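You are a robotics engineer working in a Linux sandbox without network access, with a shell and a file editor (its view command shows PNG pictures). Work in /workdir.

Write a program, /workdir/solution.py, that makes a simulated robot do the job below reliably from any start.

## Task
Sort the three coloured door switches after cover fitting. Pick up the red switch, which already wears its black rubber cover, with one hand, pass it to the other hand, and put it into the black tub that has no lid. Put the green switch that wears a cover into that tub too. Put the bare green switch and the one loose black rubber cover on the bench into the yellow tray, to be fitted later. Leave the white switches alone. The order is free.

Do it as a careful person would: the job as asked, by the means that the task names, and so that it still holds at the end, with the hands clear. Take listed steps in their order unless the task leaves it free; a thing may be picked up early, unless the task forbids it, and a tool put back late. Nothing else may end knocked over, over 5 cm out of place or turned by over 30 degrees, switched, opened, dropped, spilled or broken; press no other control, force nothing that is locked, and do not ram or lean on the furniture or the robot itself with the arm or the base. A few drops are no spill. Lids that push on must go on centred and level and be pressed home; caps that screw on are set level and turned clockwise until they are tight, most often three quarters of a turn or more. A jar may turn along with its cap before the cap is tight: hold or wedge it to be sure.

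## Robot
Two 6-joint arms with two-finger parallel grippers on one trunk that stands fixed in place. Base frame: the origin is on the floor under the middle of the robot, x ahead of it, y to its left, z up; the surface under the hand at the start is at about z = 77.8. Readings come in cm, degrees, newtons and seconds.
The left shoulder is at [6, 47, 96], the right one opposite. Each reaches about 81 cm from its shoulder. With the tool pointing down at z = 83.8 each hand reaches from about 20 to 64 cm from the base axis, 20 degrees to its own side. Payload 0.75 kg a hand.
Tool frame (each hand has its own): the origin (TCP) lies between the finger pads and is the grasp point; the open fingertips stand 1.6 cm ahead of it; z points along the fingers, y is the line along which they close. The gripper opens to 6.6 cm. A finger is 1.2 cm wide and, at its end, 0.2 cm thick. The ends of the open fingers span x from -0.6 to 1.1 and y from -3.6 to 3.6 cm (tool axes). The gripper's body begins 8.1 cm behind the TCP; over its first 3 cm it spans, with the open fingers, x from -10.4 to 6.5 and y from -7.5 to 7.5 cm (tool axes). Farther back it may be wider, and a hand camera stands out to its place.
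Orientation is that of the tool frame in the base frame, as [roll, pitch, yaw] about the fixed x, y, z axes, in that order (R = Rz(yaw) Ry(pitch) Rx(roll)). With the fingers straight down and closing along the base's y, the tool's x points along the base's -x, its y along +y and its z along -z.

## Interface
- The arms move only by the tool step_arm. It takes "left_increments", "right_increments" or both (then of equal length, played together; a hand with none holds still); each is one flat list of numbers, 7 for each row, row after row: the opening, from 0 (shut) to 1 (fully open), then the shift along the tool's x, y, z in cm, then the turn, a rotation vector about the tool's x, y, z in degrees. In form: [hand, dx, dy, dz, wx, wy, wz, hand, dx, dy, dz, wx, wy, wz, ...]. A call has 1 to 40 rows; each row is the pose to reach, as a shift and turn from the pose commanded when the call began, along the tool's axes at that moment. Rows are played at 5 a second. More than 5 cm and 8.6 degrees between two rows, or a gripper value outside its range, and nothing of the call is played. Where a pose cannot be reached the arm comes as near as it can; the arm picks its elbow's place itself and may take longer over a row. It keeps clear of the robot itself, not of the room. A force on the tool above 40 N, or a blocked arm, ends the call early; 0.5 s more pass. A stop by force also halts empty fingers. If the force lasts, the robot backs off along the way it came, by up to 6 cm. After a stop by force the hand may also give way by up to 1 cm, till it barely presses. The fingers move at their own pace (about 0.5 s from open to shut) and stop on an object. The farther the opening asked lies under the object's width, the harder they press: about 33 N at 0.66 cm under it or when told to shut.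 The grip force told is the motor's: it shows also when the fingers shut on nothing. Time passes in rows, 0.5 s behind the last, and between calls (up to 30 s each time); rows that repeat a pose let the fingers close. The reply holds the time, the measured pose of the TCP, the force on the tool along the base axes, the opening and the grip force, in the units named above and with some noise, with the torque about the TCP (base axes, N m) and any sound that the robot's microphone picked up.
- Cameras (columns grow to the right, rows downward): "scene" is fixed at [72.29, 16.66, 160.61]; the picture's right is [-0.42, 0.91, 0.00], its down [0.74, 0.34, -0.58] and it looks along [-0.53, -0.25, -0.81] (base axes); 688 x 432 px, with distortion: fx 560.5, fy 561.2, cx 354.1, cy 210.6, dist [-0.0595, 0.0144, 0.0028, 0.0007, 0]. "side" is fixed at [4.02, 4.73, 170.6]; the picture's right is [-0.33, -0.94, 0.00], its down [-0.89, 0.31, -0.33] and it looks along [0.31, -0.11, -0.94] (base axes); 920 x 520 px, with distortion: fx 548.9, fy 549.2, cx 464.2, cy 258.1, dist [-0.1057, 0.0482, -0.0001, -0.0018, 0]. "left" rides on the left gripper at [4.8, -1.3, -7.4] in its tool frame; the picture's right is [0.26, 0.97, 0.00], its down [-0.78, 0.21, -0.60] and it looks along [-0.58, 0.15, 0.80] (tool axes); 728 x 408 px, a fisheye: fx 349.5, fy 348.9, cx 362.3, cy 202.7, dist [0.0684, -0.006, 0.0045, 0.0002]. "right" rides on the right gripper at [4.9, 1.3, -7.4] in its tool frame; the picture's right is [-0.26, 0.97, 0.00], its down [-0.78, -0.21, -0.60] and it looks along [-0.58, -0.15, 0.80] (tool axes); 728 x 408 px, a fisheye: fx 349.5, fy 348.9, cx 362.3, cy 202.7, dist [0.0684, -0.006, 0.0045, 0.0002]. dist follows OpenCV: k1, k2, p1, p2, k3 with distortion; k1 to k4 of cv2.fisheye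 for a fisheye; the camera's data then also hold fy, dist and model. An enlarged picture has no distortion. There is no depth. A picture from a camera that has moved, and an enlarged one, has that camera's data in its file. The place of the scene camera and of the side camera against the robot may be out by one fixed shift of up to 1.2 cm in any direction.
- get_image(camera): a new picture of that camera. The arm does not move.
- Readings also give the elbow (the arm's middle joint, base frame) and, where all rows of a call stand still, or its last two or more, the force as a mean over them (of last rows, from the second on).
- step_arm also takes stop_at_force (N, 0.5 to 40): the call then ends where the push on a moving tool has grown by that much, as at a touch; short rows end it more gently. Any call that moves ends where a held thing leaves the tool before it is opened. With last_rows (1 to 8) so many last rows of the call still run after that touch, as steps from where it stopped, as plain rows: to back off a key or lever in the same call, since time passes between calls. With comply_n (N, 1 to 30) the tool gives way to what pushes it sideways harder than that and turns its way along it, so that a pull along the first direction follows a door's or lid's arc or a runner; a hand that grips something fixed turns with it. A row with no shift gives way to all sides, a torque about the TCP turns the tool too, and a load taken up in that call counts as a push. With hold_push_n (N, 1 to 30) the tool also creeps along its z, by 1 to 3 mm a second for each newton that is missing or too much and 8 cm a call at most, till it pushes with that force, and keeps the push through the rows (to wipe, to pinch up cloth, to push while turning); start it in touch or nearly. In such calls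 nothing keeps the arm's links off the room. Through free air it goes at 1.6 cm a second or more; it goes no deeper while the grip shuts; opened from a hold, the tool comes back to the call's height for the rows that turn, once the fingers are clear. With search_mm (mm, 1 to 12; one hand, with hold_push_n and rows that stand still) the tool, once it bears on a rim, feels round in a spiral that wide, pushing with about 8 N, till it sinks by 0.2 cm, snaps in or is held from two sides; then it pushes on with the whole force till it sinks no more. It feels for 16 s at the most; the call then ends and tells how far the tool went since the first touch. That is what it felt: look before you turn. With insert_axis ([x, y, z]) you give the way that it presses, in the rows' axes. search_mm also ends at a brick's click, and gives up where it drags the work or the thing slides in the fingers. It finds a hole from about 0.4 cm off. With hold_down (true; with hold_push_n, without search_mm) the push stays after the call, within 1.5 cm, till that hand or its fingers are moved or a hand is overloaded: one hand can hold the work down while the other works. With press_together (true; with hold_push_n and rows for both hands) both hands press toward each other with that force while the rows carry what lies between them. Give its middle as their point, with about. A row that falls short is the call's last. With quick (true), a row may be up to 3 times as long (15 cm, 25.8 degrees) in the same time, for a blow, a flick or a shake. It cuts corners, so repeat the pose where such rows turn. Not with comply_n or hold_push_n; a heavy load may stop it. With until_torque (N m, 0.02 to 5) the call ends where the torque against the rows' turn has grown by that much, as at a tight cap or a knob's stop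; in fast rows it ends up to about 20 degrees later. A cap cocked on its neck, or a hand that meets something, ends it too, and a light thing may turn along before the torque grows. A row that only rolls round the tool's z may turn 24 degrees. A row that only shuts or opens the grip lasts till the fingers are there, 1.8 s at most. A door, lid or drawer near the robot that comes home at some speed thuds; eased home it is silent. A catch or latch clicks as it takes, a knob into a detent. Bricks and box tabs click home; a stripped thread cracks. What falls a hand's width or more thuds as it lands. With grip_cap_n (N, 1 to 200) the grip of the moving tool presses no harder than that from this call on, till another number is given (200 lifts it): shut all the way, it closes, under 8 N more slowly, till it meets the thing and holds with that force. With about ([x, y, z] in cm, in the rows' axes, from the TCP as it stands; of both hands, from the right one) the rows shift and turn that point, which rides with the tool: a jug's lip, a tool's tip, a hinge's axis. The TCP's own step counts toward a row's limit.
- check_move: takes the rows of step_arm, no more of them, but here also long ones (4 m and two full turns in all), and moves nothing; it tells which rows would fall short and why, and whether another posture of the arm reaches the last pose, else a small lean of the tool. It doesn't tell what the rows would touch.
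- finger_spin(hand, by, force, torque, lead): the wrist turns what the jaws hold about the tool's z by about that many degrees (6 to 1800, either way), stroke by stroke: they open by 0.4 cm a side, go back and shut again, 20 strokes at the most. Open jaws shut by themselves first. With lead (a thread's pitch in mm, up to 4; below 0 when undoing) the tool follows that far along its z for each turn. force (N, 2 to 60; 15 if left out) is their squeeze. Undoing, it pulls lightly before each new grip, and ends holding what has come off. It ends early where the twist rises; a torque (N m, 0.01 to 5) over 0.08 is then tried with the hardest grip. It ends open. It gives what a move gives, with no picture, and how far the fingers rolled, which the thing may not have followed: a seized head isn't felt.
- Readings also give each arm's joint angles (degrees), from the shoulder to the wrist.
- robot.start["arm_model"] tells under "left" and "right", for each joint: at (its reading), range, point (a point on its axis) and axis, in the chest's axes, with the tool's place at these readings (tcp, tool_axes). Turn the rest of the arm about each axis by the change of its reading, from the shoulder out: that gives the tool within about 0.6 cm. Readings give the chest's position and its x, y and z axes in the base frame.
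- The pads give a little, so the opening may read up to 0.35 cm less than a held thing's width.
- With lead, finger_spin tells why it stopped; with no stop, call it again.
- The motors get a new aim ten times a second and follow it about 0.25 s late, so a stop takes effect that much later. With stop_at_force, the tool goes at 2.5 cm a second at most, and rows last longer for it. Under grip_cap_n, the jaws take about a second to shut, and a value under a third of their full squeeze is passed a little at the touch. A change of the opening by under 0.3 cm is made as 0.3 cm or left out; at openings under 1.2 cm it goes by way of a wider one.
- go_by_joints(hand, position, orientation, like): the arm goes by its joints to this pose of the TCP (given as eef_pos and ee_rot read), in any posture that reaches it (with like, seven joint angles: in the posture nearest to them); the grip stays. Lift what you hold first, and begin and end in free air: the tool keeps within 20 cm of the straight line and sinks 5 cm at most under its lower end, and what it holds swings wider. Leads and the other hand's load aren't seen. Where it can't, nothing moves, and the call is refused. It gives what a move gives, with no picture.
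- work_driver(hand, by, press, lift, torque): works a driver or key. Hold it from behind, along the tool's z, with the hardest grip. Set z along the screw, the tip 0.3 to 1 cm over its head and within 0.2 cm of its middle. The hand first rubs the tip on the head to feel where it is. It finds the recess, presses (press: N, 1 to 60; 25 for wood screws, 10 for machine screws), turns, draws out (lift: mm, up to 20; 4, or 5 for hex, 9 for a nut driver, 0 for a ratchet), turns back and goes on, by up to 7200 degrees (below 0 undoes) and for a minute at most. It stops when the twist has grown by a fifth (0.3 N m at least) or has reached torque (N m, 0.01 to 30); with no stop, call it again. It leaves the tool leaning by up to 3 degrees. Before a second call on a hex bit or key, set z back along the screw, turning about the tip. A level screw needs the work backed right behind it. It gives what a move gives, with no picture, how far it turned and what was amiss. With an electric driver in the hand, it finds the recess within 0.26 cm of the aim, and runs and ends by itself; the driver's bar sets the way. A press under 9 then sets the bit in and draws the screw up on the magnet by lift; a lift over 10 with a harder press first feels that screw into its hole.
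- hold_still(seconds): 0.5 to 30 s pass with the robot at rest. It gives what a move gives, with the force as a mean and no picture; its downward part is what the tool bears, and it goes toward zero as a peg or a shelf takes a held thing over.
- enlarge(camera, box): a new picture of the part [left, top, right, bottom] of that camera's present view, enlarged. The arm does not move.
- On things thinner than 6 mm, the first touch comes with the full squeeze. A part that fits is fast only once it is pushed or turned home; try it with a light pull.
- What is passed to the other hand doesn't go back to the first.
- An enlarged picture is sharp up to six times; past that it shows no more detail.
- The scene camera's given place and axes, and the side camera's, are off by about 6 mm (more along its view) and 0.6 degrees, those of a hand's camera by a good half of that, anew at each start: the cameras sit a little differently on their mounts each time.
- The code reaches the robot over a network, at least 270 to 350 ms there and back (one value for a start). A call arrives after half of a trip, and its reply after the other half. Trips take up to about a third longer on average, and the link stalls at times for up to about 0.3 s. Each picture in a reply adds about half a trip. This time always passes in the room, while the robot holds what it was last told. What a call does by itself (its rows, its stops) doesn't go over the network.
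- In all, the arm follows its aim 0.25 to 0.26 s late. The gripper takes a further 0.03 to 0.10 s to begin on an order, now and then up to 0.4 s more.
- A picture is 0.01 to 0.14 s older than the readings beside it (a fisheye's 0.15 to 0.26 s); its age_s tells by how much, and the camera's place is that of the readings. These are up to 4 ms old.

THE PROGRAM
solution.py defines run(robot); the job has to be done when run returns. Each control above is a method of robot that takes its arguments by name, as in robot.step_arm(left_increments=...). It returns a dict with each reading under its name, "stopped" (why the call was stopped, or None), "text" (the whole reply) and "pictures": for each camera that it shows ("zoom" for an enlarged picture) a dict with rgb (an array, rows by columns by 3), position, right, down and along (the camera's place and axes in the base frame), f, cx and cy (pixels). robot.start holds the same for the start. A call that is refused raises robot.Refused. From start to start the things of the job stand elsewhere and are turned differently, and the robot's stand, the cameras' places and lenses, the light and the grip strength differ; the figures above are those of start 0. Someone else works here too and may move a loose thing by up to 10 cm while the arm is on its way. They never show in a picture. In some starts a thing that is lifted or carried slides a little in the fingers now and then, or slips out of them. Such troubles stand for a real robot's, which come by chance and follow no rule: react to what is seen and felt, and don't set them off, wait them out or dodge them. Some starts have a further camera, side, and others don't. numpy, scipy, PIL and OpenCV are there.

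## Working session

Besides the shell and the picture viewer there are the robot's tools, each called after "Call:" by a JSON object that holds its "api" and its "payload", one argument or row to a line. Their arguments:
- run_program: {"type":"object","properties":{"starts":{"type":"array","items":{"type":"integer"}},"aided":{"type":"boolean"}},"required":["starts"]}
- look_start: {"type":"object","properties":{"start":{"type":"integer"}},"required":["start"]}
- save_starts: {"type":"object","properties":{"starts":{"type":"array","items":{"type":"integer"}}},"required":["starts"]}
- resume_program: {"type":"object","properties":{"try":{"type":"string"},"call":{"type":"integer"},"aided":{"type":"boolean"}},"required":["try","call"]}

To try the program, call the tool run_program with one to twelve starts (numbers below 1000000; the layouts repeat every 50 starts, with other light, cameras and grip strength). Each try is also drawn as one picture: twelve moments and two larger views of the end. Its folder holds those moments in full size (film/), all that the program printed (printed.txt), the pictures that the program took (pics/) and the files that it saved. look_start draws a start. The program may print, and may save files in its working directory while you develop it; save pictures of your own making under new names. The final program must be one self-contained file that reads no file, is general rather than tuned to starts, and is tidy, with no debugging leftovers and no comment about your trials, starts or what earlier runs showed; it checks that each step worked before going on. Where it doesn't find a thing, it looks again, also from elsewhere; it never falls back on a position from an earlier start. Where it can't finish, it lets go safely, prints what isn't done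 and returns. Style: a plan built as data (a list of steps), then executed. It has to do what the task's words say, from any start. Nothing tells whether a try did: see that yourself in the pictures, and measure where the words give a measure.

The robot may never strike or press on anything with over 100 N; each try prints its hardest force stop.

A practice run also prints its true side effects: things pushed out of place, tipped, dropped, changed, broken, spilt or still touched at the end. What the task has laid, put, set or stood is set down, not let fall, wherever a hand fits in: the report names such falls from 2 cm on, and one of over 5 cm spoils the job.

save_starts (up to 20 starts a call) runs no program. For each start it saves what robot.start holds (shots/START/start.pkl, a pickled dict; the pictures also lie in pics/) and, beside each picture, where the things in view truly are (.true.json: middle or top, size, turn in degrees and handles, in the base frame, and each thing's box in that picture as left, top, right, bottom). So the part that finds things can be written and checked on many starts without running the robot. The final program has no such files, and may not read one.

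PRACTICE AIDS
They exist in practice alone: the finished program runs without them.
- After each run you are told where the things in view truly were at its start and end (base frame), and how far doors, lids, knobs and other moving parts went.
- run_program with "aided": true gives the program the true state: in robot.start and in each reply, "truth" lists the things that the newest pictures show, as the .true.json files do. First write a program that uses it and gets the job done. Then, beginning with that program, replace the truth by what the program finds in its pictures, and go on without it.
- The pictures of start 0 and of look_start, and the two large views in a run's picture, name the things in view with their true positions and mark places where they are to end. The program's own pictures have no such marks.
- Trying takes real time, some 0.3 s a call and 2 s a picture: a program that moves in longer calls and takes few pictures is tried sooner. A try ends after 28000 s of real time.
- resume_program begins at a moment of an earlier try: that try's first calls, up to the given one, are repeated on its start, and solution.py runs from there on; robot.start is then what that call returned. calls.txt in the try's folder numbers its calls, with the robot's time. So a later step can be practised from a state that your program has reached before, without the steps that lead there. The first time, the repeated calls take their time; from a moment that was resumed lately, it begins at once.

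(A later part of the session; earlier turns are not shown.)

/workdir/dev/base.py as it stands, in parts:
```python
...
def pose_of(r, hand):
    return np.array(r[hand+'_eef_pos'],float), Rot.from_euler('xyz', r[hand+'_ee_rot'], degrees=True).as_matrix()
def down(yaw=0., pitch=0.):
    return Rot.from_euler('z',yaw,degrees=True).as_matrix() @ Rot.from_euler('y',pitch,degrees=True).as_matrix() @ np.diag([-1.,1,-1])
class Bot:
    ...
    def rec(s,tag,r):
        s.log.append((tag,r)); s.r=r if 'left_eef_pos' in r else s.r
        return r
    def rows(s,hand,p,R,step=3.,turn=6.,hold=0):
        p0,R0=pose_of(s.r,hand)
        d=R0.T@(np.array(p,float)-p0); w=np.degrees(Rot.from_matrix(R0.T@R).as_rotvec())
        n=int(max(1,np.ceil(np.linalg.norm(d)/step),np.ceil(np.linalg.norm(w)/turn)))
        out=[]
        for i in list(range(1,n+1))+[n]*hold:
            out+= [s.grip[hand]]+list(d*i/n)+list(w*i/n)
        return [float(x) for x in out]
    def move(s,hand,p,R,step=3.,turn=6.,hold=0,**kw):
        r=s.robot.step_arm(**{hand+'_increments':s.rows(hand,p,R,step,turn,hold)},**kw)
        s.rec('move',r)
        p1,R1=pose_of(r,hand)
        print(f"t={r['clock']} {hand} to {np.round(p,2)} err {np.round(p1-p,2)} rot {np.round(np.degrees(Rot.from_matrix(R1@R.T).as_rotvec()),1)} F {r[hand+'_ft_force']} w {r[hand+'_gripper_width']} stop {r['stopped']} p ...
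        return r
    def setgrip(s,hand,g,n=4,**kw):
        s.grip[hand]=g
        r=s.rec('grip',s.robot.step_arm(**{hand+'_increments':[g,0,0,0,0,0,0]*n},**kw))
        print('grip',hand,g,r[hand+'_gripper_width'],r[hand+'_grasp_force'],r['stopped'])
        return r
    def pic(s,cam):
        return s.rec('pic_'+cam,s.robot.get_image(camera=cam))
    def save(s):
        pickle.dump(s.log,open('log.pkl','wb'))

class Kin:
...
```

View /workdir/view/a.png

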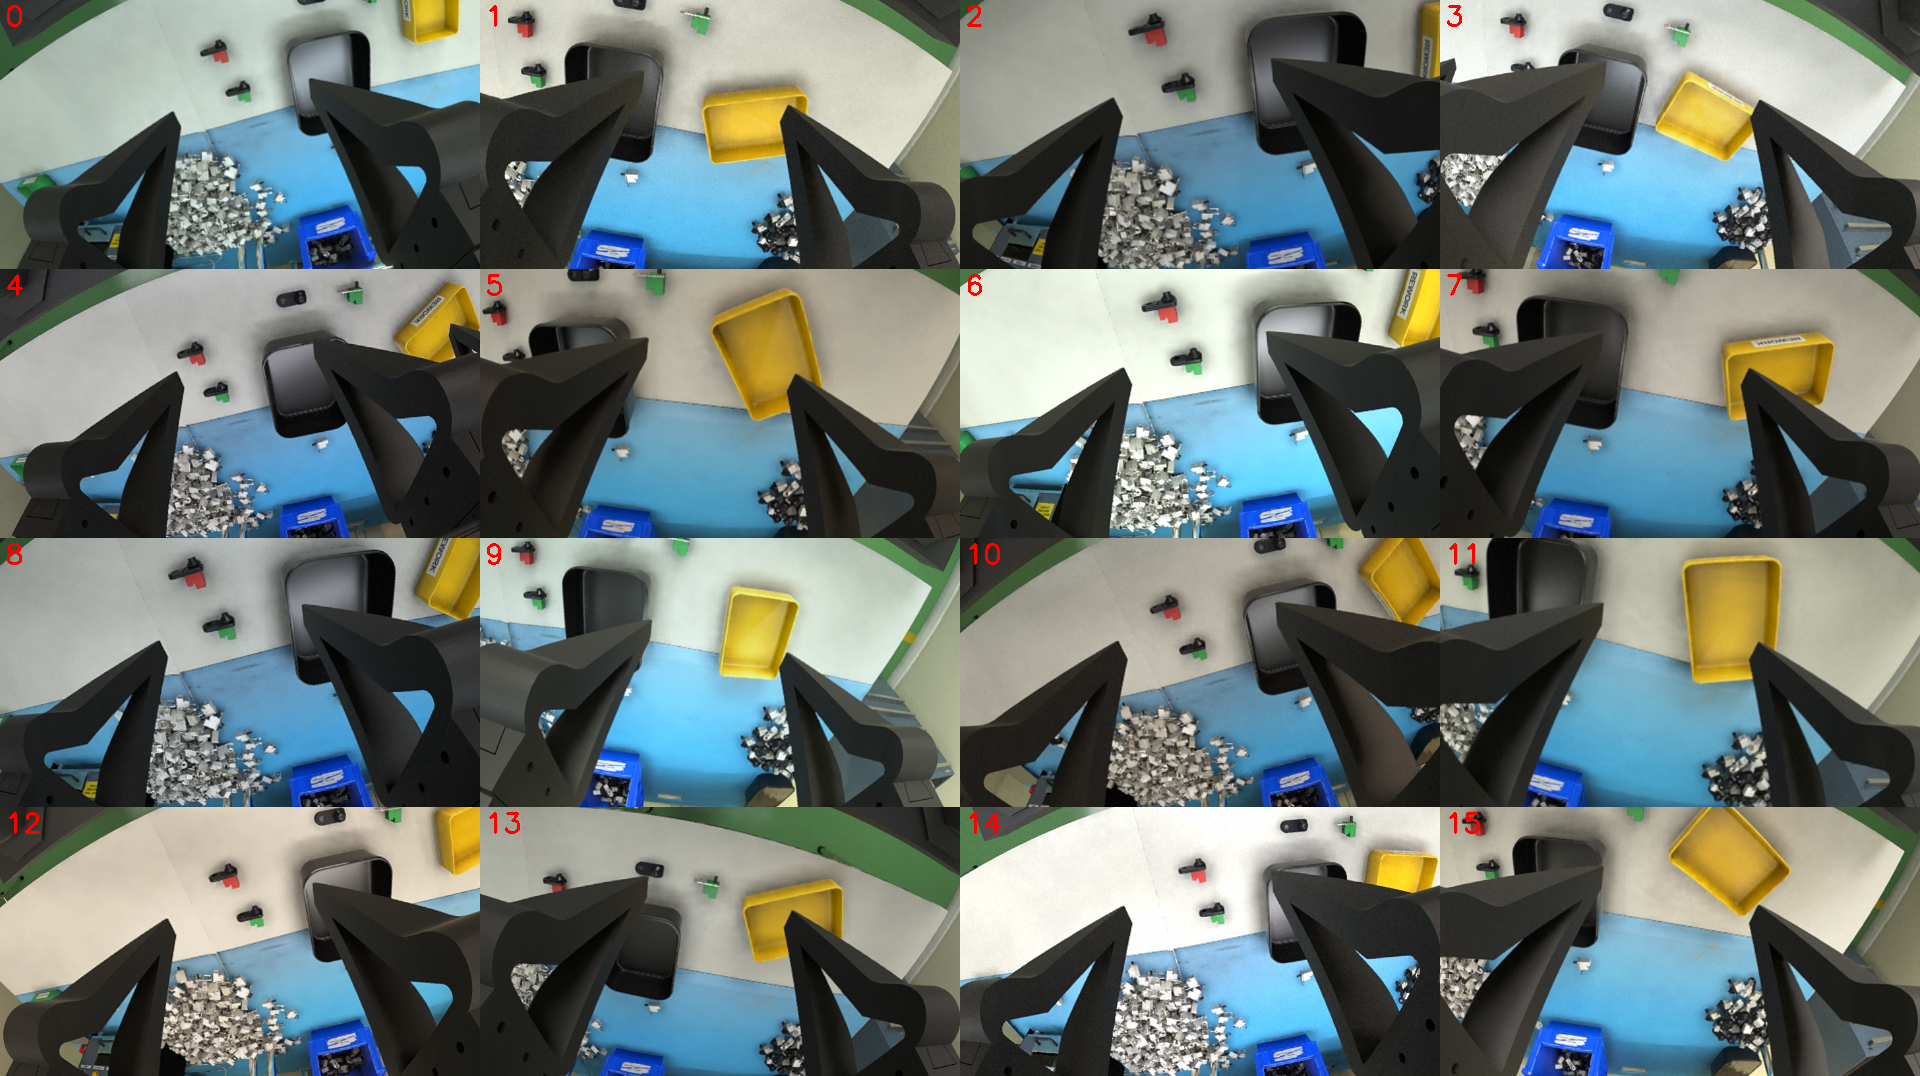

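```bash
cd /workdir; cat >> dev/base.py <<'E'

def project(cam,P):
    M=np.array([cam['right'],cam['down'],cam['along']]); q=(np.asarray(P,float)-cam['position'])@M.T
    x,y,z=q[...,0],q[...,1],q[...,2]; fy=cam.get('fy',cam['f']); d=cam.get('dist')
    if cam.get('model')=='fisheye':
        r=np.hypot(x,y)+1e-12; t=np.arctan2(r,z); t2=t*t
        s=t*(1+t2*(d[0]+t2*(d[1]+t2*(d[2]+t2*d[3]))))/r; x,y=x*s,y*s
    else:
        x,y=x/z,y/z
        if d is not None:
            r2=x*x+y*y; s=1+r2*(d[0]+r2*(d[1]+r2*d[4]))
            x,y=x*s+2*d[2]*x*y+d[3]*(r2+2*x*x), y*s+d[2]*(r2+2*y*y)+2*d[3]*x*y
    return np.stack([cam['f']*x+cam['cx'],fy*y+cam['cy']],-1)
def roll(deg): return Rot.from_euler('x',deg,degrees=True).as_matrix()
E
cat dev/base.py > solution.py; cat >> solution.py <<'E'
def run(robot):
    b=Bot(robot); b.rec('start',robot.start)
    def zoom(h,P,half,tag):
        r=b.pic(h); u,v=project(r['pictures'][h],P)
        u=np.clip(u,half,728-half); v=np.clip(v,half,408-half)
        b.rec('zoom_'+tag,robot.enlarge(camera=h,box=[int(u-half),int(v-half),int(u+half),int(v+half)]))
    def view(h,P,R,tag,d=7):
        p=np.array(P)-R[:,2]*d+R[:,0]*2
        b.move(h,p,R); b.move(h,p,R,hold=1); zoom(h,P,125,tag)
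    try:
        b.move('left',[30,30,105],down())
        for yaw,pit in ((0,0),(-90,0),(-90,20),(90,10),(45,25),(-150,10)):
            R=down(yaw,pit)
            print(robot.check_move(right_increments=b.rows('right',[36,-23,90],R))['text'])
            if yaw==-150:
                b.move('right',[36,-23,92],down(-60))
            view('right',[35.5,-23.4,78.9],R,'red',9)
        b.move('right',[32,-35,100],down(-60)); b.move('right',[32,-35,100],down())
        for yaw,pit in ((0,0),(90,0),(90,25),(-80,0),(20,25)):
            view('left',[30.8,5.6,78.7],down(yaw,pit),'bare',9)
            view('left',[30,-4.4,78.7],down(yaw,pit),'cover',10)
        b.move('left',[34,25,100],down())
        for h,p in (('left',[32,40,92]),('right',[32,-38,92])):
            b.move(h,p,down())
            for g in (1,.75,.5,.25,0):
                b.setgrip(h,g); b.pic(h)
                b.rec('zoom_finger'+h,robot.enlarge(camera=h,box=[200,40,530,250]))
            b.setgrip(h,.5)
        b.move('right',[36,-20,97],down(-90))
        b.move('right',[36,-2,95],roll(40)@down(-90))
        b.move('left',[36,16,104],roll(-50)@down())
        for d in (14,9,5,3.6):
            Rl=roll(-50)@down()
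            for k in range(2): b.move('left',np.array([36,-2,95])-Rl[:,2]*d,Rl)
            b.pic('left'); b.pic('right')
        print(b.r['text'])
        b.pic('scene'); b.pic('side')
        r=b.pic('scene'); u,v=project(r['pictures']['scene'],[36,0,100])
        b.rec('zoom_hands',robot.enlarge(camera='scene',box=[int(u-170),int(max(0,v-130)),int(u+170),int(v+110)]))
    finally:
        b.save()
E
```

```text
(no output)
```

Call:
{"api": "run_program", "payload": {
  "starts": [0],
  "aided": true
}}

```text
start 0: the program ran to its end; ended at 167 s after 132 calls; force stops 0; side effects: none; picture: runs/005_start0/film.png
truly, at the start (base frame, cm): red master switch middle [36.1, -23.4, 78.9], turned -90.0 degrees; upper black tub middle [45.5, -4.1, 81.1], turned -90.0 degrees; green master switch middle [45.1, -21.4, 78.9], turned -90.0 degrees; green master switch middle [31.2, 5.6, 78.6], turned -90.0 degrees; yellow rework tray middle [32.0, 19.4, 80.0], turned 5.0 degrees; rubber cover middle [30.0, -4.4, 78.6], turned -90.0 degrees; switch plunger middle [29.3, 7.0, 78.7], slid to 0.0 (shut 0.0, open 0.8); cover's boot middle [30.0, -3.0, 79.6], slid to 0.0 (shut 0.0, open 0.4); cover's boot middle [33.4, -22.0, 78.9], slid to 0.0 (shut 0.0, open 0.4); rubber cover middle [34.4, -23.4, 78.9], turned -90.0 degrees; rubber cover middle [43.4, -21.4, 78.9], turned -90.0 degrees
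truly, at the end (base frame, cm): red master switch middle [36.1, -23.4, 78.9], turned -90.0 degrees; upper black tub middle [45.5, -4.1, 81.1], turned -90.0 degrees; green master switch middle [45.1, -21.4, 78.9], turned -90.0 degrees; green master switch middle [31.2, 5.6, 78.6], turned -90.0 degrees; yellow rework tray middle [32.0, 19.4, 80.0], turned 5.0 degrees; rubber cover middle [30.0, -4.4, 78.6], turned -90.0 degrees; cover's boot middle [30.0, -3.0, 79.6], slid to 0.0 (shut 0.0, open 0.4); switch plunger middle [29.3, 7.0, 78.7], slid to 0.0 (shut 0.0, open 0.8); cover's boot middle [42.4, -20.0, 78.9], slid to 0.0 (shut 0.0, open 0.4); cover's boot middle [33.4, -22.0, 78.9], slid to 0.0 (shut 0.0, open 0.4); rubber cover middle [43.4, -21.4, 78.9], turned -90.0 degrees; rubber cover middle [34.4, -23.4, 78.9], turned -90.0 degrees; switch plunger middle [64.2, -3.1, 78.9], slid to 0.0 (shut 0.0, open 0.8); bare door switch middle [65.3, -1.0, 78.8], turned 7.0 degrees; switch plunger middle [62.7, -27.8, 78.9], slid to 0.0 (shut 0.0, open 0.8); bare door switch middle [61.2, -29.7, 78.8], turned -75.0 degrees
truly, parts that move: switch plunger slides from 0 (shut) to 8 (open) mm: 0 at the start, 0 to 0.1 on the way, 0 at the end; cover's boot slides from 0 (shut) to 4 (open) mm: 0 at the start, 0 to 0 on the way, 0 at the end
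rip left 0.25 1.7 0.1 None
grip left 0 0.0 25.9 None
grip left 0.5 3.29 0.0 None
t=123.8 right to [ 32 -38  92] err [0.22 0.36 0.57] rot [ 0.5 -1.   0.3] F [0.6, 0.7, 7.4] w 6.59 stop None pics []
grip right 1 6.59 0.1 None
grip right 0.75 5.0 0.0 None
grip right 0.5 3.29 0.1 None
grip right 0.25 1.59 0.1 None
grip right 0 0.0 25.7 None
grip right 0.5 3.29 0.2 None
t=145.1 right to [ 36 -20  97] err [-0.03 -0.41 -0.12] rot [-0.5  0.1  0.3] F [-10.8, -10.9, -3.9] w 3.29 stop None pics []
t=147.4 right to [36 -2 95] err [ 0.08 -0.18 -0.26] rot [-0.7 -0.1 -0.3] F [-10.0, -12.4, 0.8] w 3.29 stop None pics []
t=150.3 left to [ 36  16 104] err [-0.41  0.48  0.24] rot [ 0.9 -0.5  0. ] F [-11.4, 7.8, -2.4] w 3.29 stop None pics []
t=151.8 left to [ 36.     8.72 104.  ] err [ 0.16 -0.09  0.1 ] rot [-0.5 -0.1 -0. ] F [-10.3, 10.2, -2.8] w 3.29 stop None pics []
t=152.9 left to [ 36.     8.72 104.  ] err [ 0.15 -0.21  0.06] rot [-0.2 -0.3 -0.1] F [-5.0, 5.4, -0.5] w 3.29 stop None pics []
t=155.3 left to [ 36.     4.89 100.79] err [-0.11  0.24 -0.19] rot [ 0.6  0.4 -0.2] F [-10.1, 10.6, -0.5] w 3.29 stop None pics []
t=156.5 left to [ 36.     4.89 100.79] err [ 0.02 -0.15  0.12] rot [-0.   0.   0.2] F [-10.7, 10.4, -0.5] w 3.29 stop None pics []
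t=158.8 left to [36.    1.83 98.21] err [ 0.09  0.14 -0.08] rot [-0.1  0.2  0.1] F [-9.3, 10.6, 0.2] w 3.29 stop None pics []
t=159.9 left to [36.    1.83 98.21] err [ 0.01 -0.06 -0.03] rot [-0.1 -0.   0.1] F [-9.9, 12.2, -0.3] w 3.29 stop None pics []
t=162.2 left to [36.    0.76 97.31] err [-0.01  0.07  0.01] rot [ 0.3 -0.2 -0.1] F [-9.8, 11.6, 1.3] w 3.29 stop None pics []
t=163.2 left to [36.    0.76 97.31] err [-0.01 -0.1   0.11] rot [-0.3 -0.3 -0.1] F [-6.9, 9.6, 2.5] w 3.29 stop None pics []
clock: 163.2
left_eef_pos: [35.99, 0.66, 97.42]
left_ee_rot: [-129.7, 0.3, 179.9]
left_ft_force: [-6.9, 9.6, 2.5]
left_moment: [0.14, 0.19, -0.37]
left_gripper_width: 3.29
left_grasp_force: 0.0
left_joint angles: [45.9, 19.6, 0.0, 94.2, 55.8, 40.2, 9.6]
left_elbow: [16.9, 35.8, 122.31]
right_eef_pos: [36.17, -1.83, 94.82]
right_ee_rot: [179.9, -39.8, 89.7]
right_ft_force: [-3.2, -3.7, 2.3]
right_moment: [-0.12, 0.08, 0.11]
right_gripper_width: 3.29
right_grasp_force: 0.2
right_joint angles: [47.1, 21.5, 0.0, 91.3, 39.5, 42.9, 113.6]
right_elbow: [17.21, -34.92, 121.71]
left joints allow a turn about the tool's z of: [180.0, -160.0]
chest position: [0.03, -0.01, 95.99]
chest axes: [[1.0, 0.0, 0.0], [0.0, 1.0, 0.0], [0.0, 0.0, 1.0]]
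```

```bash
cd /workdir; cat > dev/mont.py <<'E'
import cv2, numpy as np
def mont(ims,cols,w,path,labels=None):
    out=[]
    h=max(int(i.shape[0]*w/i.shape[1]) for i in ims)
    for k,i in enumerate(ims):
        j=cv2.resize(i,(w,int(i.shape[0]*w/i.shape[1])),interpolation=cv2.INTER_AREA); c=np.zeros((h,w,3),np.uint8); c[:j.shape[0]]=j
        cv2.putText(c,str(labels[k] if labels else k),(4,16),0,0.5,(255,0,255),1); out.append(c)
    while len(out)%cols: out.append(np.zeros_like(out[0]))
    cv2.imwrite(path,np.vstack([np.hstack(out[i:i+cols]) for i in range(0,len(out),cols)])[...,::-1])
E
python3 - <<'E'
import sys; sys.path.insert(0,'dev')
import pickle; from mont import *
L=pickle.load(open('/workdir/runs/005_start0/log.pkl','rb'))
z=[r['pictures']['zoom']['rgb'] for t,r in L if t in('zoom_red','zoom_bare','zoom_cover')]
mont(z,4,380,'view/a.png')
ps=[list(r['pictures'].values())[0]['rgb'] for t,r in L if t.startswith('pic') or t=='zoom_hands']
mont(ps[-12:-4]+[ps[-3],ps[-1]],2,728,'view/b.png')
E
```

```text
(no output)
```

View /workdir/view/a.png

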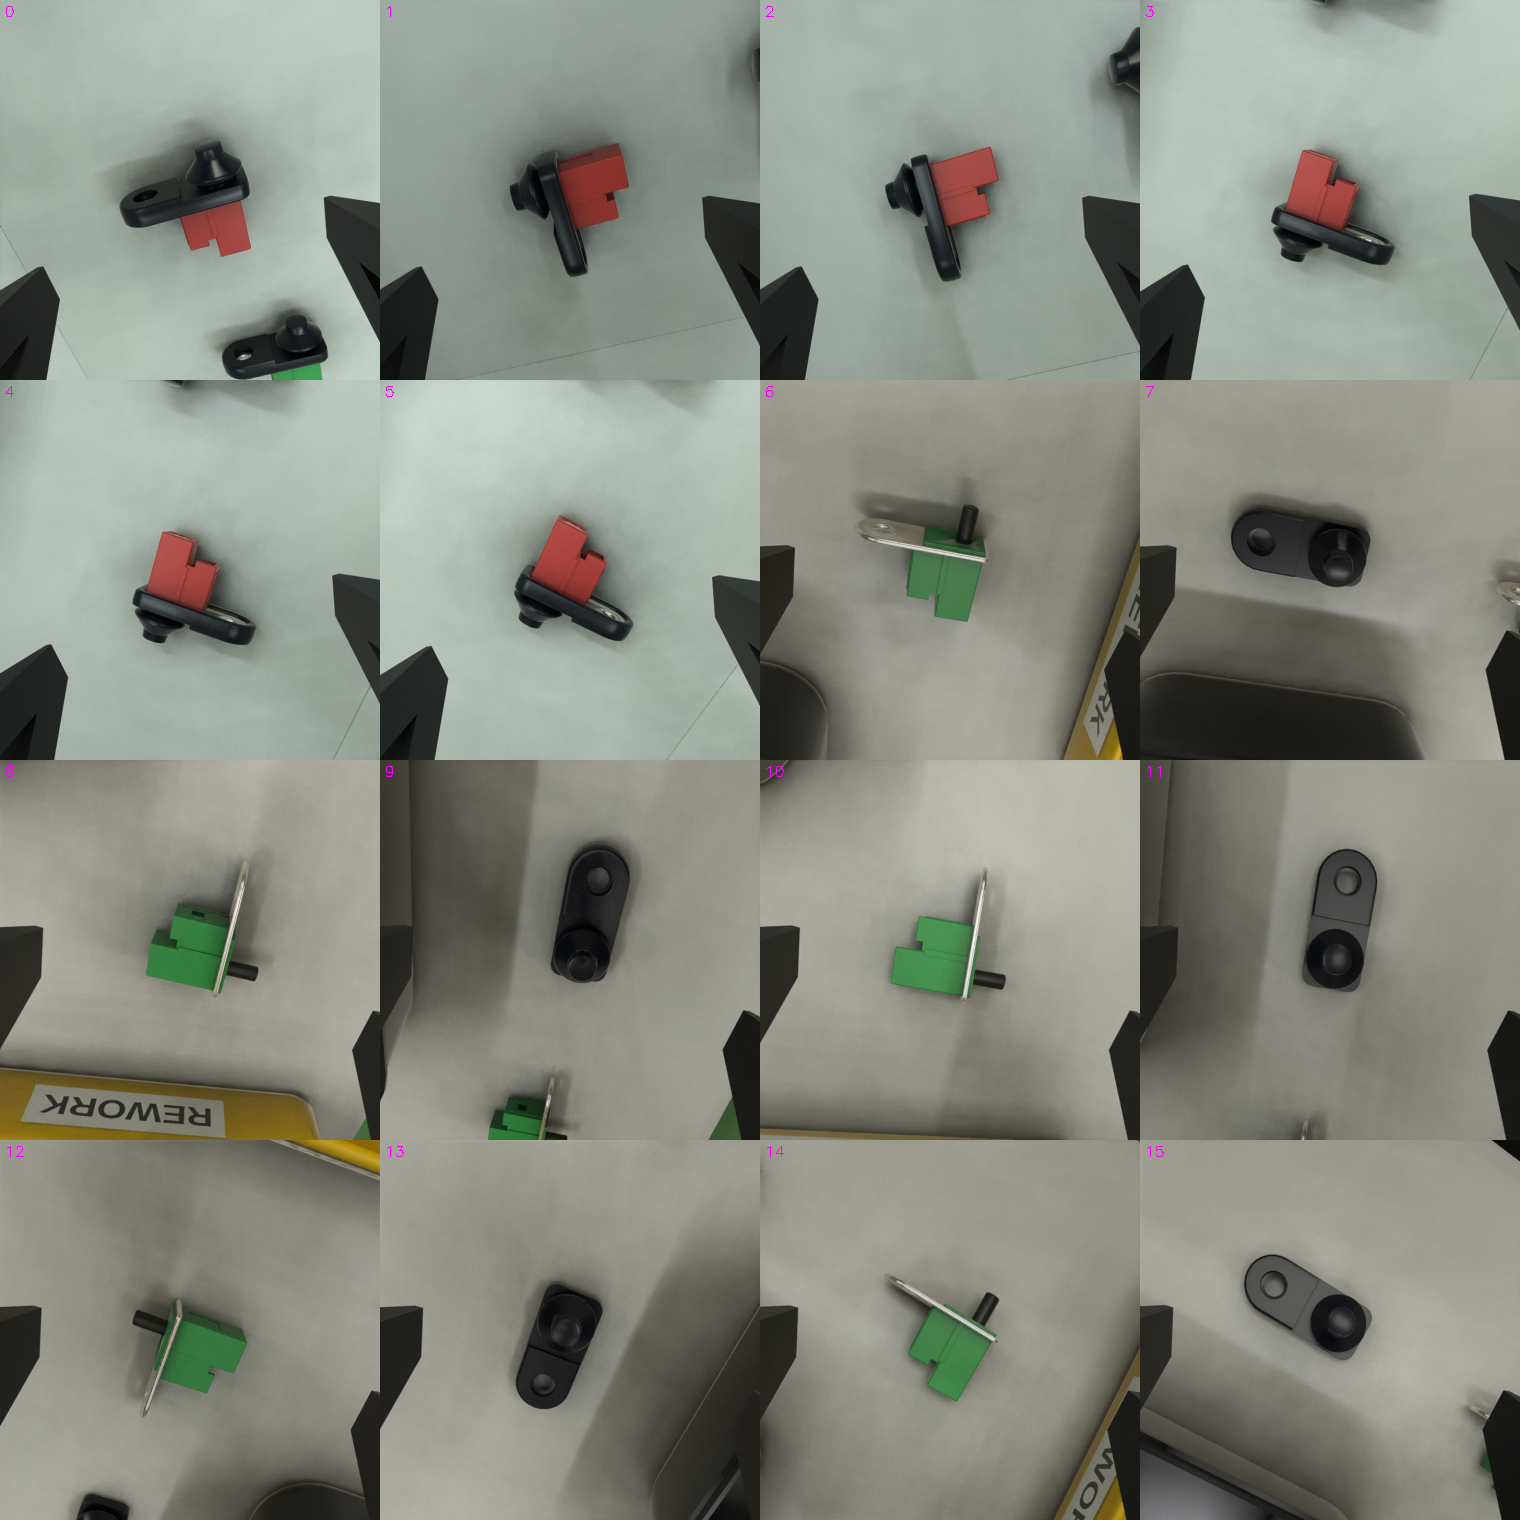

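View /workdir/view/b.png

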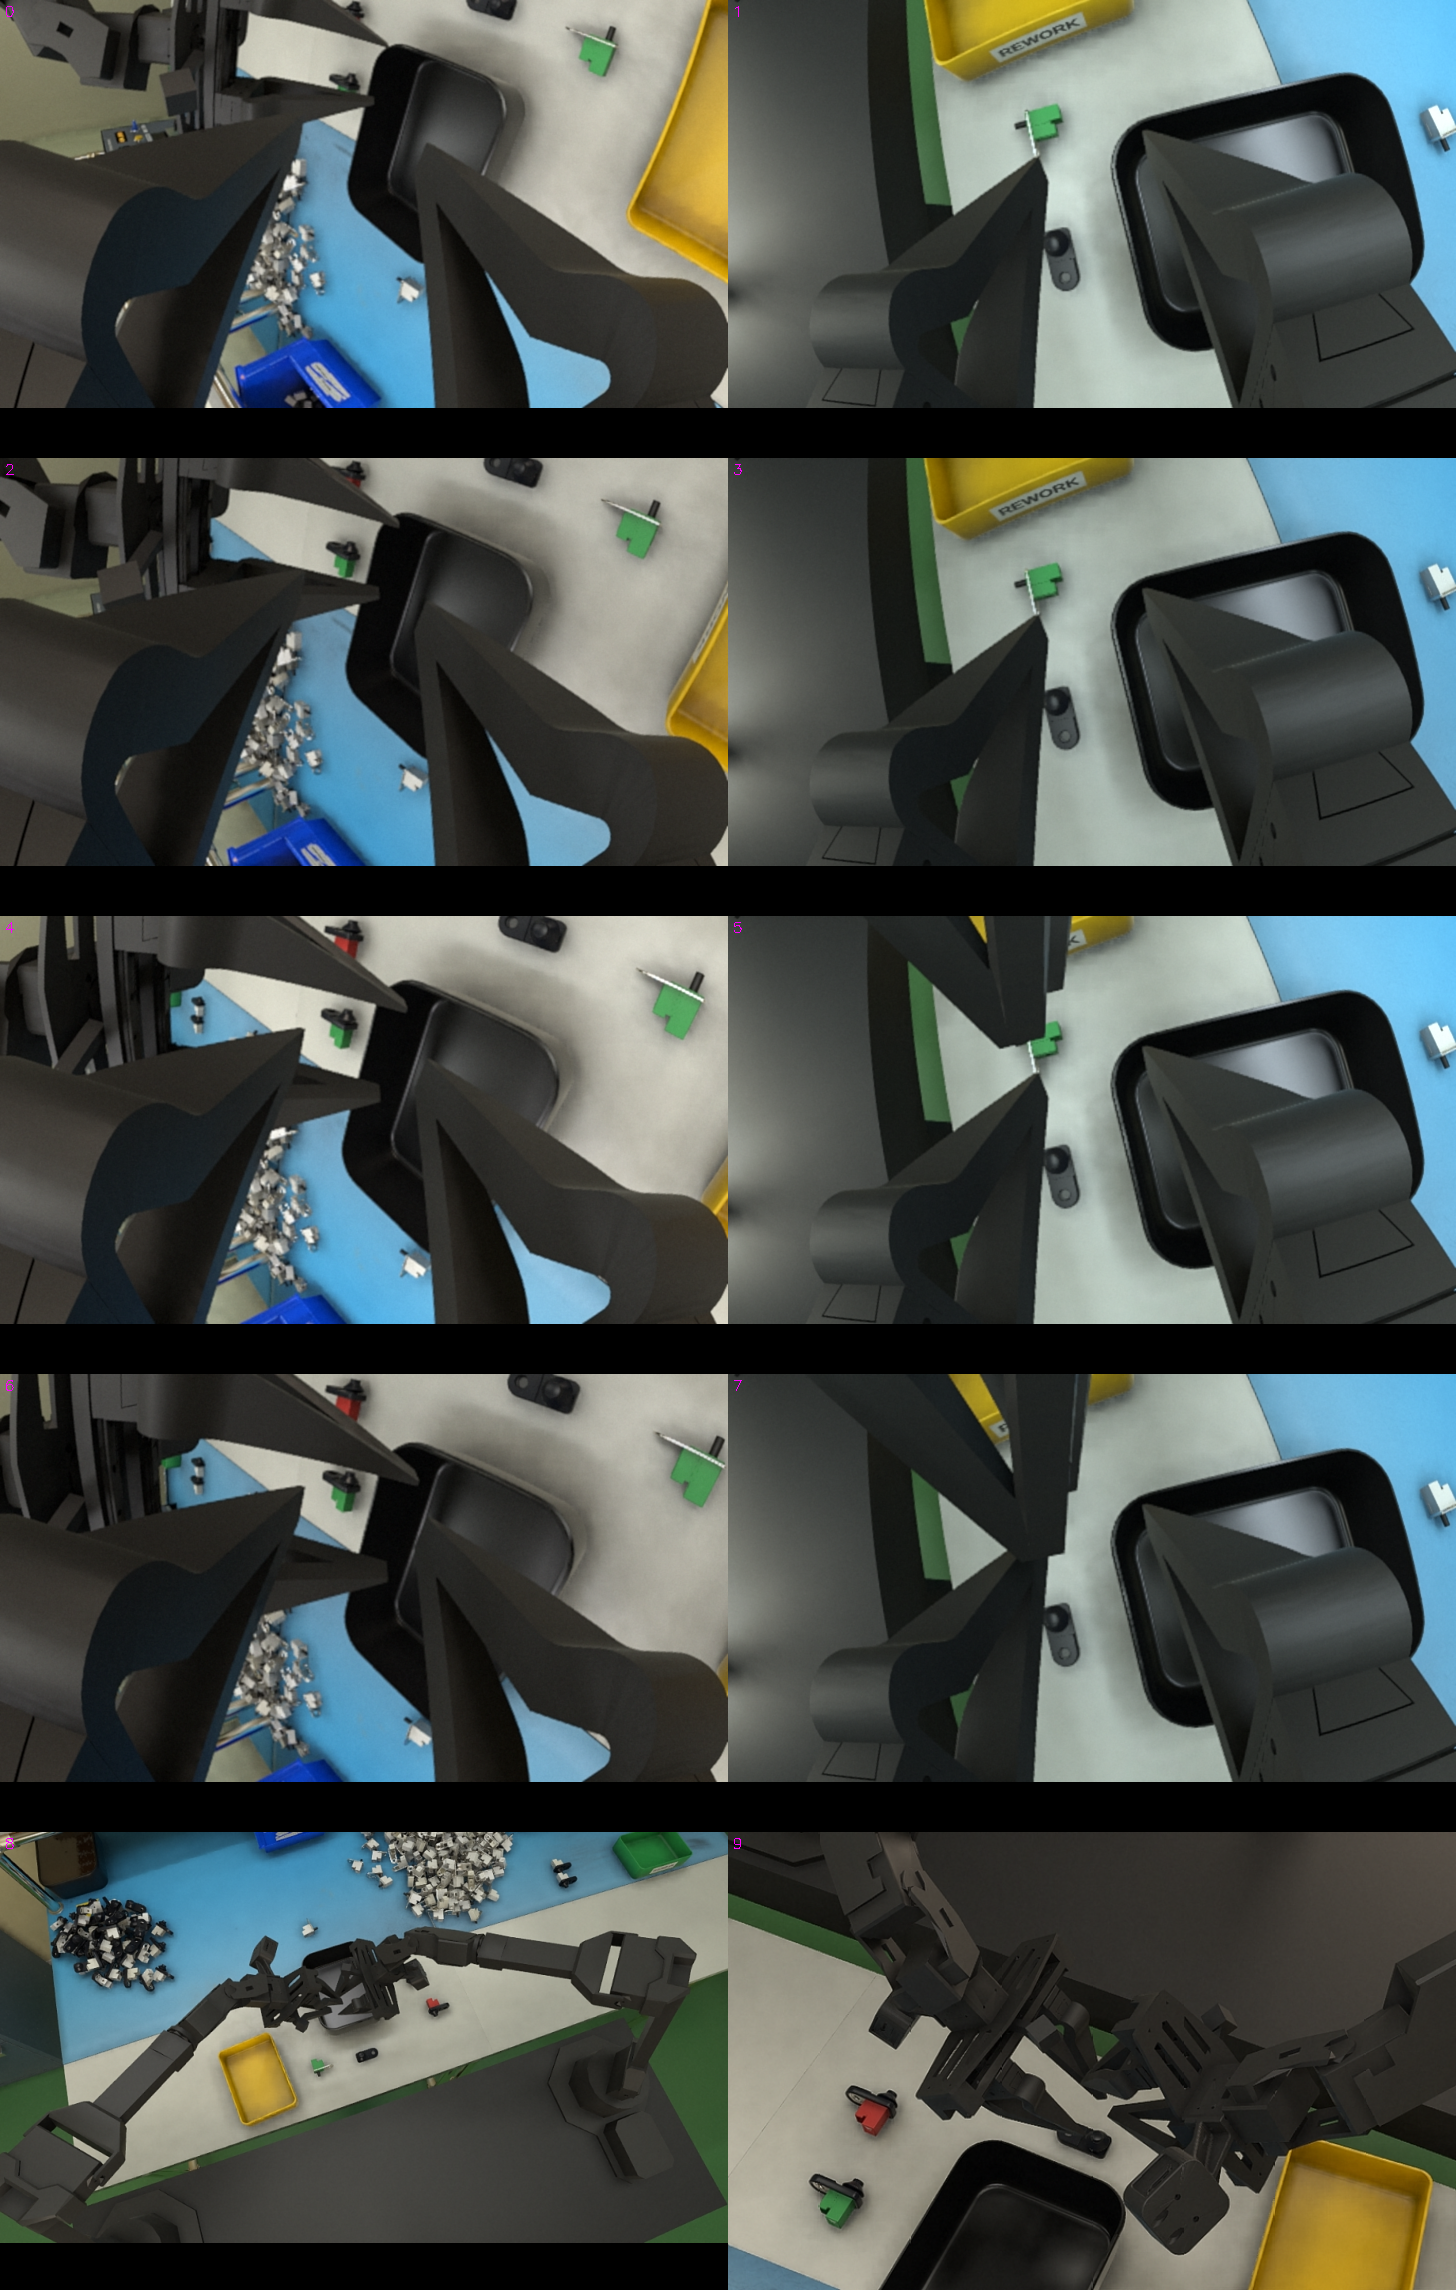

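```bash
cd /workdir; cat > dev/fitdims.py <<'E'
import sys; sys.path.insert(0,'dev')
from base import *; from mont import mont
from scipy.optimize import least_squares
from scipy.ndimage import map_coordinates
np.set_printoptions(precision=2,suppress=True,linewidth=200)
D0=dict(la0=0.9,la1=2.0,lb=-2.35,lc=0.7,sa0=-0.2,sa1=0.65,sb=-1.75,sc=0.75,mb=-1.5,mc=0.7,
        cw=1.08,cr=0.45,ct=0.5,tt=0.65,ta=0.1,bev=0.08,ba=1.4,r0=0.7,r1=0.95,b1=0.95,r2=0.5,b2=1.5,r3=0.42,b3=1.95,
        p0=0.15,p1=0.3,pw=0.9,oa0=0.,oa1=2.1,ob=0.42,oc=0.75,pr=0.25,pb=1.55)
def box(a,b,c): return np.array([[x,y,z] for x in a for y in b for z in c],float)
def arc(a,c,r,t0,t1,n): t=np.radians(np.linspace(t0,t1,n)); return np.c_[a+r*np.cos(t),c+r*np.sin(t)]
def prism(o,bs): return np.vstack([np.c_[o[:,0],np.full(len(o),b),o[:,1]] for b in bs])
def lathe(a,rb): return np.vstack([prism(arc(a,0,r,0,342,20),[b]) for r,b in rb])
def model(kind,d):
    top=0 if kind=='covered' else d['p0']
    body=[('body',box([d['la0'],d['la1']],[d['lb'],top],[-d['lc'],d['lc']])),('body',box([d['sa0'],d['sa1']],[d['sb'],top],[-d['sc'],d['sc']])),('body',box([d['sa1'],d['la0']],[d['mb'],top],[-d['mc'],d['mc']]))]
    def outl(i,end): 
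        w=d['cw']-i
        o=arc(-2.5+d['cw'],0,w,90,270,13)
        if end is None: return np.vstack([o,arc(2.5-d['cr'],-d['cw']+d['cr'],d['cr']-i,-90,0,5),arc(2.5-d['cr'],d['cw']-d['cr'],d['cr']-i,0,90,5)])
        return np.vstack([o,[[end,-w],[end,w]]])
    e=d['bev']
    cover=[('dark',np.vstack([prism(outl(e,None),[0,d['ct']]),prism(outl(0,None),[e,d['ct']-e])])),
           ('dark',np.vstack([prism(outl(e,d['ta']),[d['tt']]),prism(outl(0,d['ta']),[e,d['tt']-e])])),
           ('dark',lathe(d['ba'],[(d['r0'],d['ct']),(d['r1'],d['b1']),(d['r2'],d['b2'])])),
           ('dark',lathe(d['ba'],[(d['r2'],d['b2']),(d['r3'],d['b3'])]))]
    if kind=='covered': return body+cover
    if kind=='cover': return cover
    pl=np.vstack([arc(-2.25+d['pw'],0,d['pw'],90,270,11),[[2.25,-d['pw']],[2.25,d['pw']]]])
    return body+[('metal',prism(pl,[d['p0'],d['p1']])),('body',box([d['oa0'],d['oa1']],[d['p1'],d['ob']],[-d['oc'],d['oc']])),('dark',lathe(d['ba'],[(d['pr'],d['ob']),(d['pr'],d['pb'])]))]
LAB={'body':1,'dark':2,'metal':3}
def contour(m,R,t,cam,step=5):
    H,W=cam['rgb'].shape[:2]; lab=np.zeros((H,W),np.uint8)
    eye=R.T@(cam['position']-t)
    order=sorted(range(len(m)),key=lambda i:-abs(np.clip(eye[1],m[i][1][:,1].min(),m[i][1][:,1].max())-eye[1]))
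    hulls={}
    for i in order:
        uv=project(cam,m[i][1]@R.T+t); h=cv2.convexHull(uv.astype(np.float32),returnPoints=False)[:,0]; hulls[i]=(uv,h)
        cv2.fillConvexPoly(lab,np.round(uv[h]*16).astype(np.int32),LAB[m[i][0]],8,4)
    out=[]
    for i,(uv,h) in hulls.items():
        j=np.roll(h,-1); L=np.linalg.norm(uv[j]-uv[h],axis=1); cs=np.r_[0,np.cumsum(L)]
        s=np.arange(step/2,cs[-1],step); k=np.searchsorted(cs,s)-1; f=(s-cs[k])/L[k]
        u=uv[h[k]]*(1-f[:,None])+uv[j[k]]*f[:,None]; e=(uv[j[k]]-uv[h[k]])/L[k,None]; n=np.c_[e[:,1],-e[:,0]]
        n*=np.sign(((u-uv.mean(0))*n).sum(1))[:,None]
        def at(p): p=np.round(p).astype(int); return lab[np.clip(p[:,1],0,H-1),np.clip(p[:,0],0,W-1)]
        li,lo=at(u-2*n),at(u+2*n); me=LAB[m[i][0]]
        ok=(li==me)&(lo!=me)&((li==1)|(lo==1)|((li==2)&(lo==0)))
        for q in np.nonzero(ok)[0]: out.append((i,h[k[q]],j[k[q]],f[q],*u[q],*n[q],0 if me==1 else 1 if lo[q]==1 else 2))
    return np.array(out),lab
def maps(rgb,col):
    x=cv2.GaussianBlur(rgb.astype(np.float32),(0,0),0.8); r,g,b=x[...,0],x[...,1],x[...,2]
    c=(r-np.maximum(g,b)) if col=='red' else (g-np.maximum(r,b))
    c=c/60; v=x.mean(2); v=v/np.median(v)
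    return [c,-c,-v*1.5]
def edges(S,M,W):
    s=np.arange(-W,W+1.); P=S[:,None,4:6]+S[:,None,6:8]*s[None,:,None]; prof=np.zeros(P.shape[:2])
    for k in range(3):
        i=S[:,8]==k; prof[i]=map_coordinates(M[k],[P[i,:,1],P[i,:,0]],order=1,mode='nearest')
    g=prof[:,:-2]-prof[:,2:]; s=s[1:-1]; j=np.clip(np.argmax(g*np.exp(-.5*(s/W*1.2)**2),1),1,len(s)-2); r=np.arange(len(S))
    a,b,c=g[r,j-1],g[r,j],g[r,j+1]; off=s[j]+np.clip(.5*(a-c)/np.minimum(a-2*b+c,-1e-6),-1,1)
    return S[:,4:6]+S[:,6:8]*off[:,None],np.clip(b/.2,0,1)
def pts(m,S):
    off=np.r_[0,np.cumsum([len(v) for _,v in m])]; V=np.vstack([v for _,v in m]); o=off[S[:,0].astype(int)]
    return V[o+S[:,1].astype(int)]*(1-S[:,3:4])+V[o+S[:,2].astype(int)]*S[:,3:4]
SIDE=np.array([[0,1,0],[-1,0,0],[0,0,1.]]).T; FLAT=np.array([[0,1,0],[0,0,1],[1,0,0.]]).T
TRUE={'red':('covered',SIDE,[35.15,-23.4,78.9]),'bare':('bare',Rot.from_euler('y',5,degrees=True).as_matrix()@SIDE,[30.25,5.6,78.7]),'cover':('cover',FLAT,[30,-4.4,77.8])}
if __name__=='__main__':
    L=pickle.load(open('runs/005_start0/log.pkl','rb')); V=[]
    for i,(tag,r) in enumerate(L):
        if tag[5:] in TRUE:
            k,R,t=TRUE[tag[5:]]; cam=r['pictures']['zoom']; M=maps(cam['rgb'],'red' if k=='covered' else 'green'); t=np.array(t,float)
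            S,lab=contour(model(k,D0),R,t,cam)
            tm=(lab==(2 if k=='cover' else 1)).astype(np.float32); y,x=np.nonzero(tm); x0,y0=x.min()-25,y.min()-25; tm=tm[y0:y.max()+25,x0:x.max()+25]
            cc=cv2.matchTemplate(M[2 if k=='cover' else 0],tm,cv2.TM_CCOEFF_NORMED); _,_,_,(bx,by)=cv2.minMaxLoc(cc)
            z=(t-cam['position'])@cam['along']; t=t+(cam['right']*(bx-x0)+cam['down']*(by-y0))*z/cam['f']
            V.append(dict(k=k,name=tag[5:],R=R,t=t,cam=cam,M=M,r=L[i-1][1]))
    d=dict(D0); keys=list(D0)
    for it,W in enumerate([22,18,14,12,10,8,8,6,6,5,4,4]):
        for v in V:
            v['S'],_=contour(model(v['k'],d),v['R'],v['t'],v['cam']); v['E'],v['w']=edges(v['S'],v['M'],W)
        def res(x):
            dd={k:d[k]+x[i] for i,k in enumerate(keys)}; ms={k:model(k,dd) for k in ('covered','cover','bare')}; o=[np.array([dd[k]-D0[k] for k in keys])*(300 if it<4 else 10)]
            for i,v in enumerate(V):
                p=x[len(keys)+6*i:][:6]; R=Rot.from_rotvec(p[:3]).as_matrix()@v['R']
                o.append(((project(v['cam'],pts(ms[v['k']],v['S'])@R.T+v['t']+p[3:])-v['E'])*v['S'][:,6:8]).sum(1)*v['w'])
                o.append(Rot.from_matrix(R@TRUE[v['name']][1].T).as_rotvec()*(150 if it<4 else 15))
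            return np.concatenate(o)
        s=least_squares(res,np.zeros(len(keys)+6*len(V)),loss='cauchy',f_scale=W/5,max_nfev=4); x=s.x
        d={k:d[k]+x[i] for i,k in enumerate(keys)}
        for i,v in enumerate(V):
            p=x[len(keys)+6*i:][:6]; v['R']=Rot.from_rotvec(p[:3]).as_matrix()@v['R']; v['t']=v['t']+p[3:]
        print(it,np.median(np.abs(s.fun)))
    print({k:round(float(x),3) for k,x in d.items()})
    ims=[]
    for v in V:
        im=v['cam']['rgb'].copy(); S,_=contour(model(v['k'],d),v['R'],v['t'],v['cam'],3)
        for u in S[:,4:6]: cv2.circle(im,(int(round(u[0])),int(round(u[1]))),1,(255,255,0),-1)
        c=S[:,4:6].mean(0).astype(int); ims.append(im[max(0,c[1]-190):c[1]+190,max(0,c[0]-190):c[0]+190])
        _,R,t=TRUE[v['name']]; h='right' if v['name']=='red' else 'left'; P,Rt=pose_of(v['r'],h)
        E=R@v['R'].T; Pt=E@(P-v['t'])+t; w=np.degrees(Rot.from_matrix(E).as_rotvec())
        print(v['name'],'rot err base',w,'tool',Rt.T@w,'tcp err',Pt-P,'tool',Rt.T@(Pt-P),np.array(v['r'][h+'_joint angles'])[Kin.J])
    mont(ims,4,380,'view/a.png')
E
time python3 dev/fitdims.py
```

```text
0 1.5722917354716892
1 0.9039894112125157
2 0.7717109425202671
3 0.6216641172835395
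4 0.4921439075460264
5 0.4152814235022375
6 0.3960135346014827
7 0.35559212153126696
8 0.30152016385446434
9 0.2689330886575029
10 0.2277366920138807
11 0.22391044927284465
{'la0': 0.834, 'la1': 2.094, 'lb': -2.382, 'lc': 0.677, 'sa0': -0.3, 'sa1': 0.515, 'sb': -1.774, 'sc': 0.588, 'mb': -1.485, 'mc': 0.666, 'cw': 1.112, 'cr': 0.424, 'ct': 0.669, 'tt': 0.708, 'ta': -0.034, 'bev': 0.006, 'ba': 1.394, 'r0': 0.694, 'r1': 1.099, 'b1': 0.981, 'r2': 0.544, 'b2': 1.53, 'r3': 0.415, 'b3': 2.378, 'p0': 0.131, 'p1': 0.296, 'pw': 0.778, 'oa0': 0.028, 'oa1': 2.121, 'ob': 0.411, 'oc': 0.711, 'pr': 0.269, 'pb': 1.566}Traceback (most recent call last):
  File "/workdir/dev/fitdims.py", line 99, in <module>
    _,R,t=TRUE[v['name']]; h='right' if v['name']=='red' else 'left'; P,Rt=pose_of(v['r'],h)
                                                                           ~~~~~~~^^^^^^^^^^
  File "/workdir/dev/base.py", line 5, in pose_of
    return np.array(r[hand+'_eef_pos'],float), Rot.from_euler('xyz', r[hand+'_ee_rot'], degrees=True).as_matrix()
                    ~^^^^^^^^^^^^^^^^^
KeyError: 'right_eef_pos'

real	0m17.410s
user	0m21.648s
sys	0m0.304s
```

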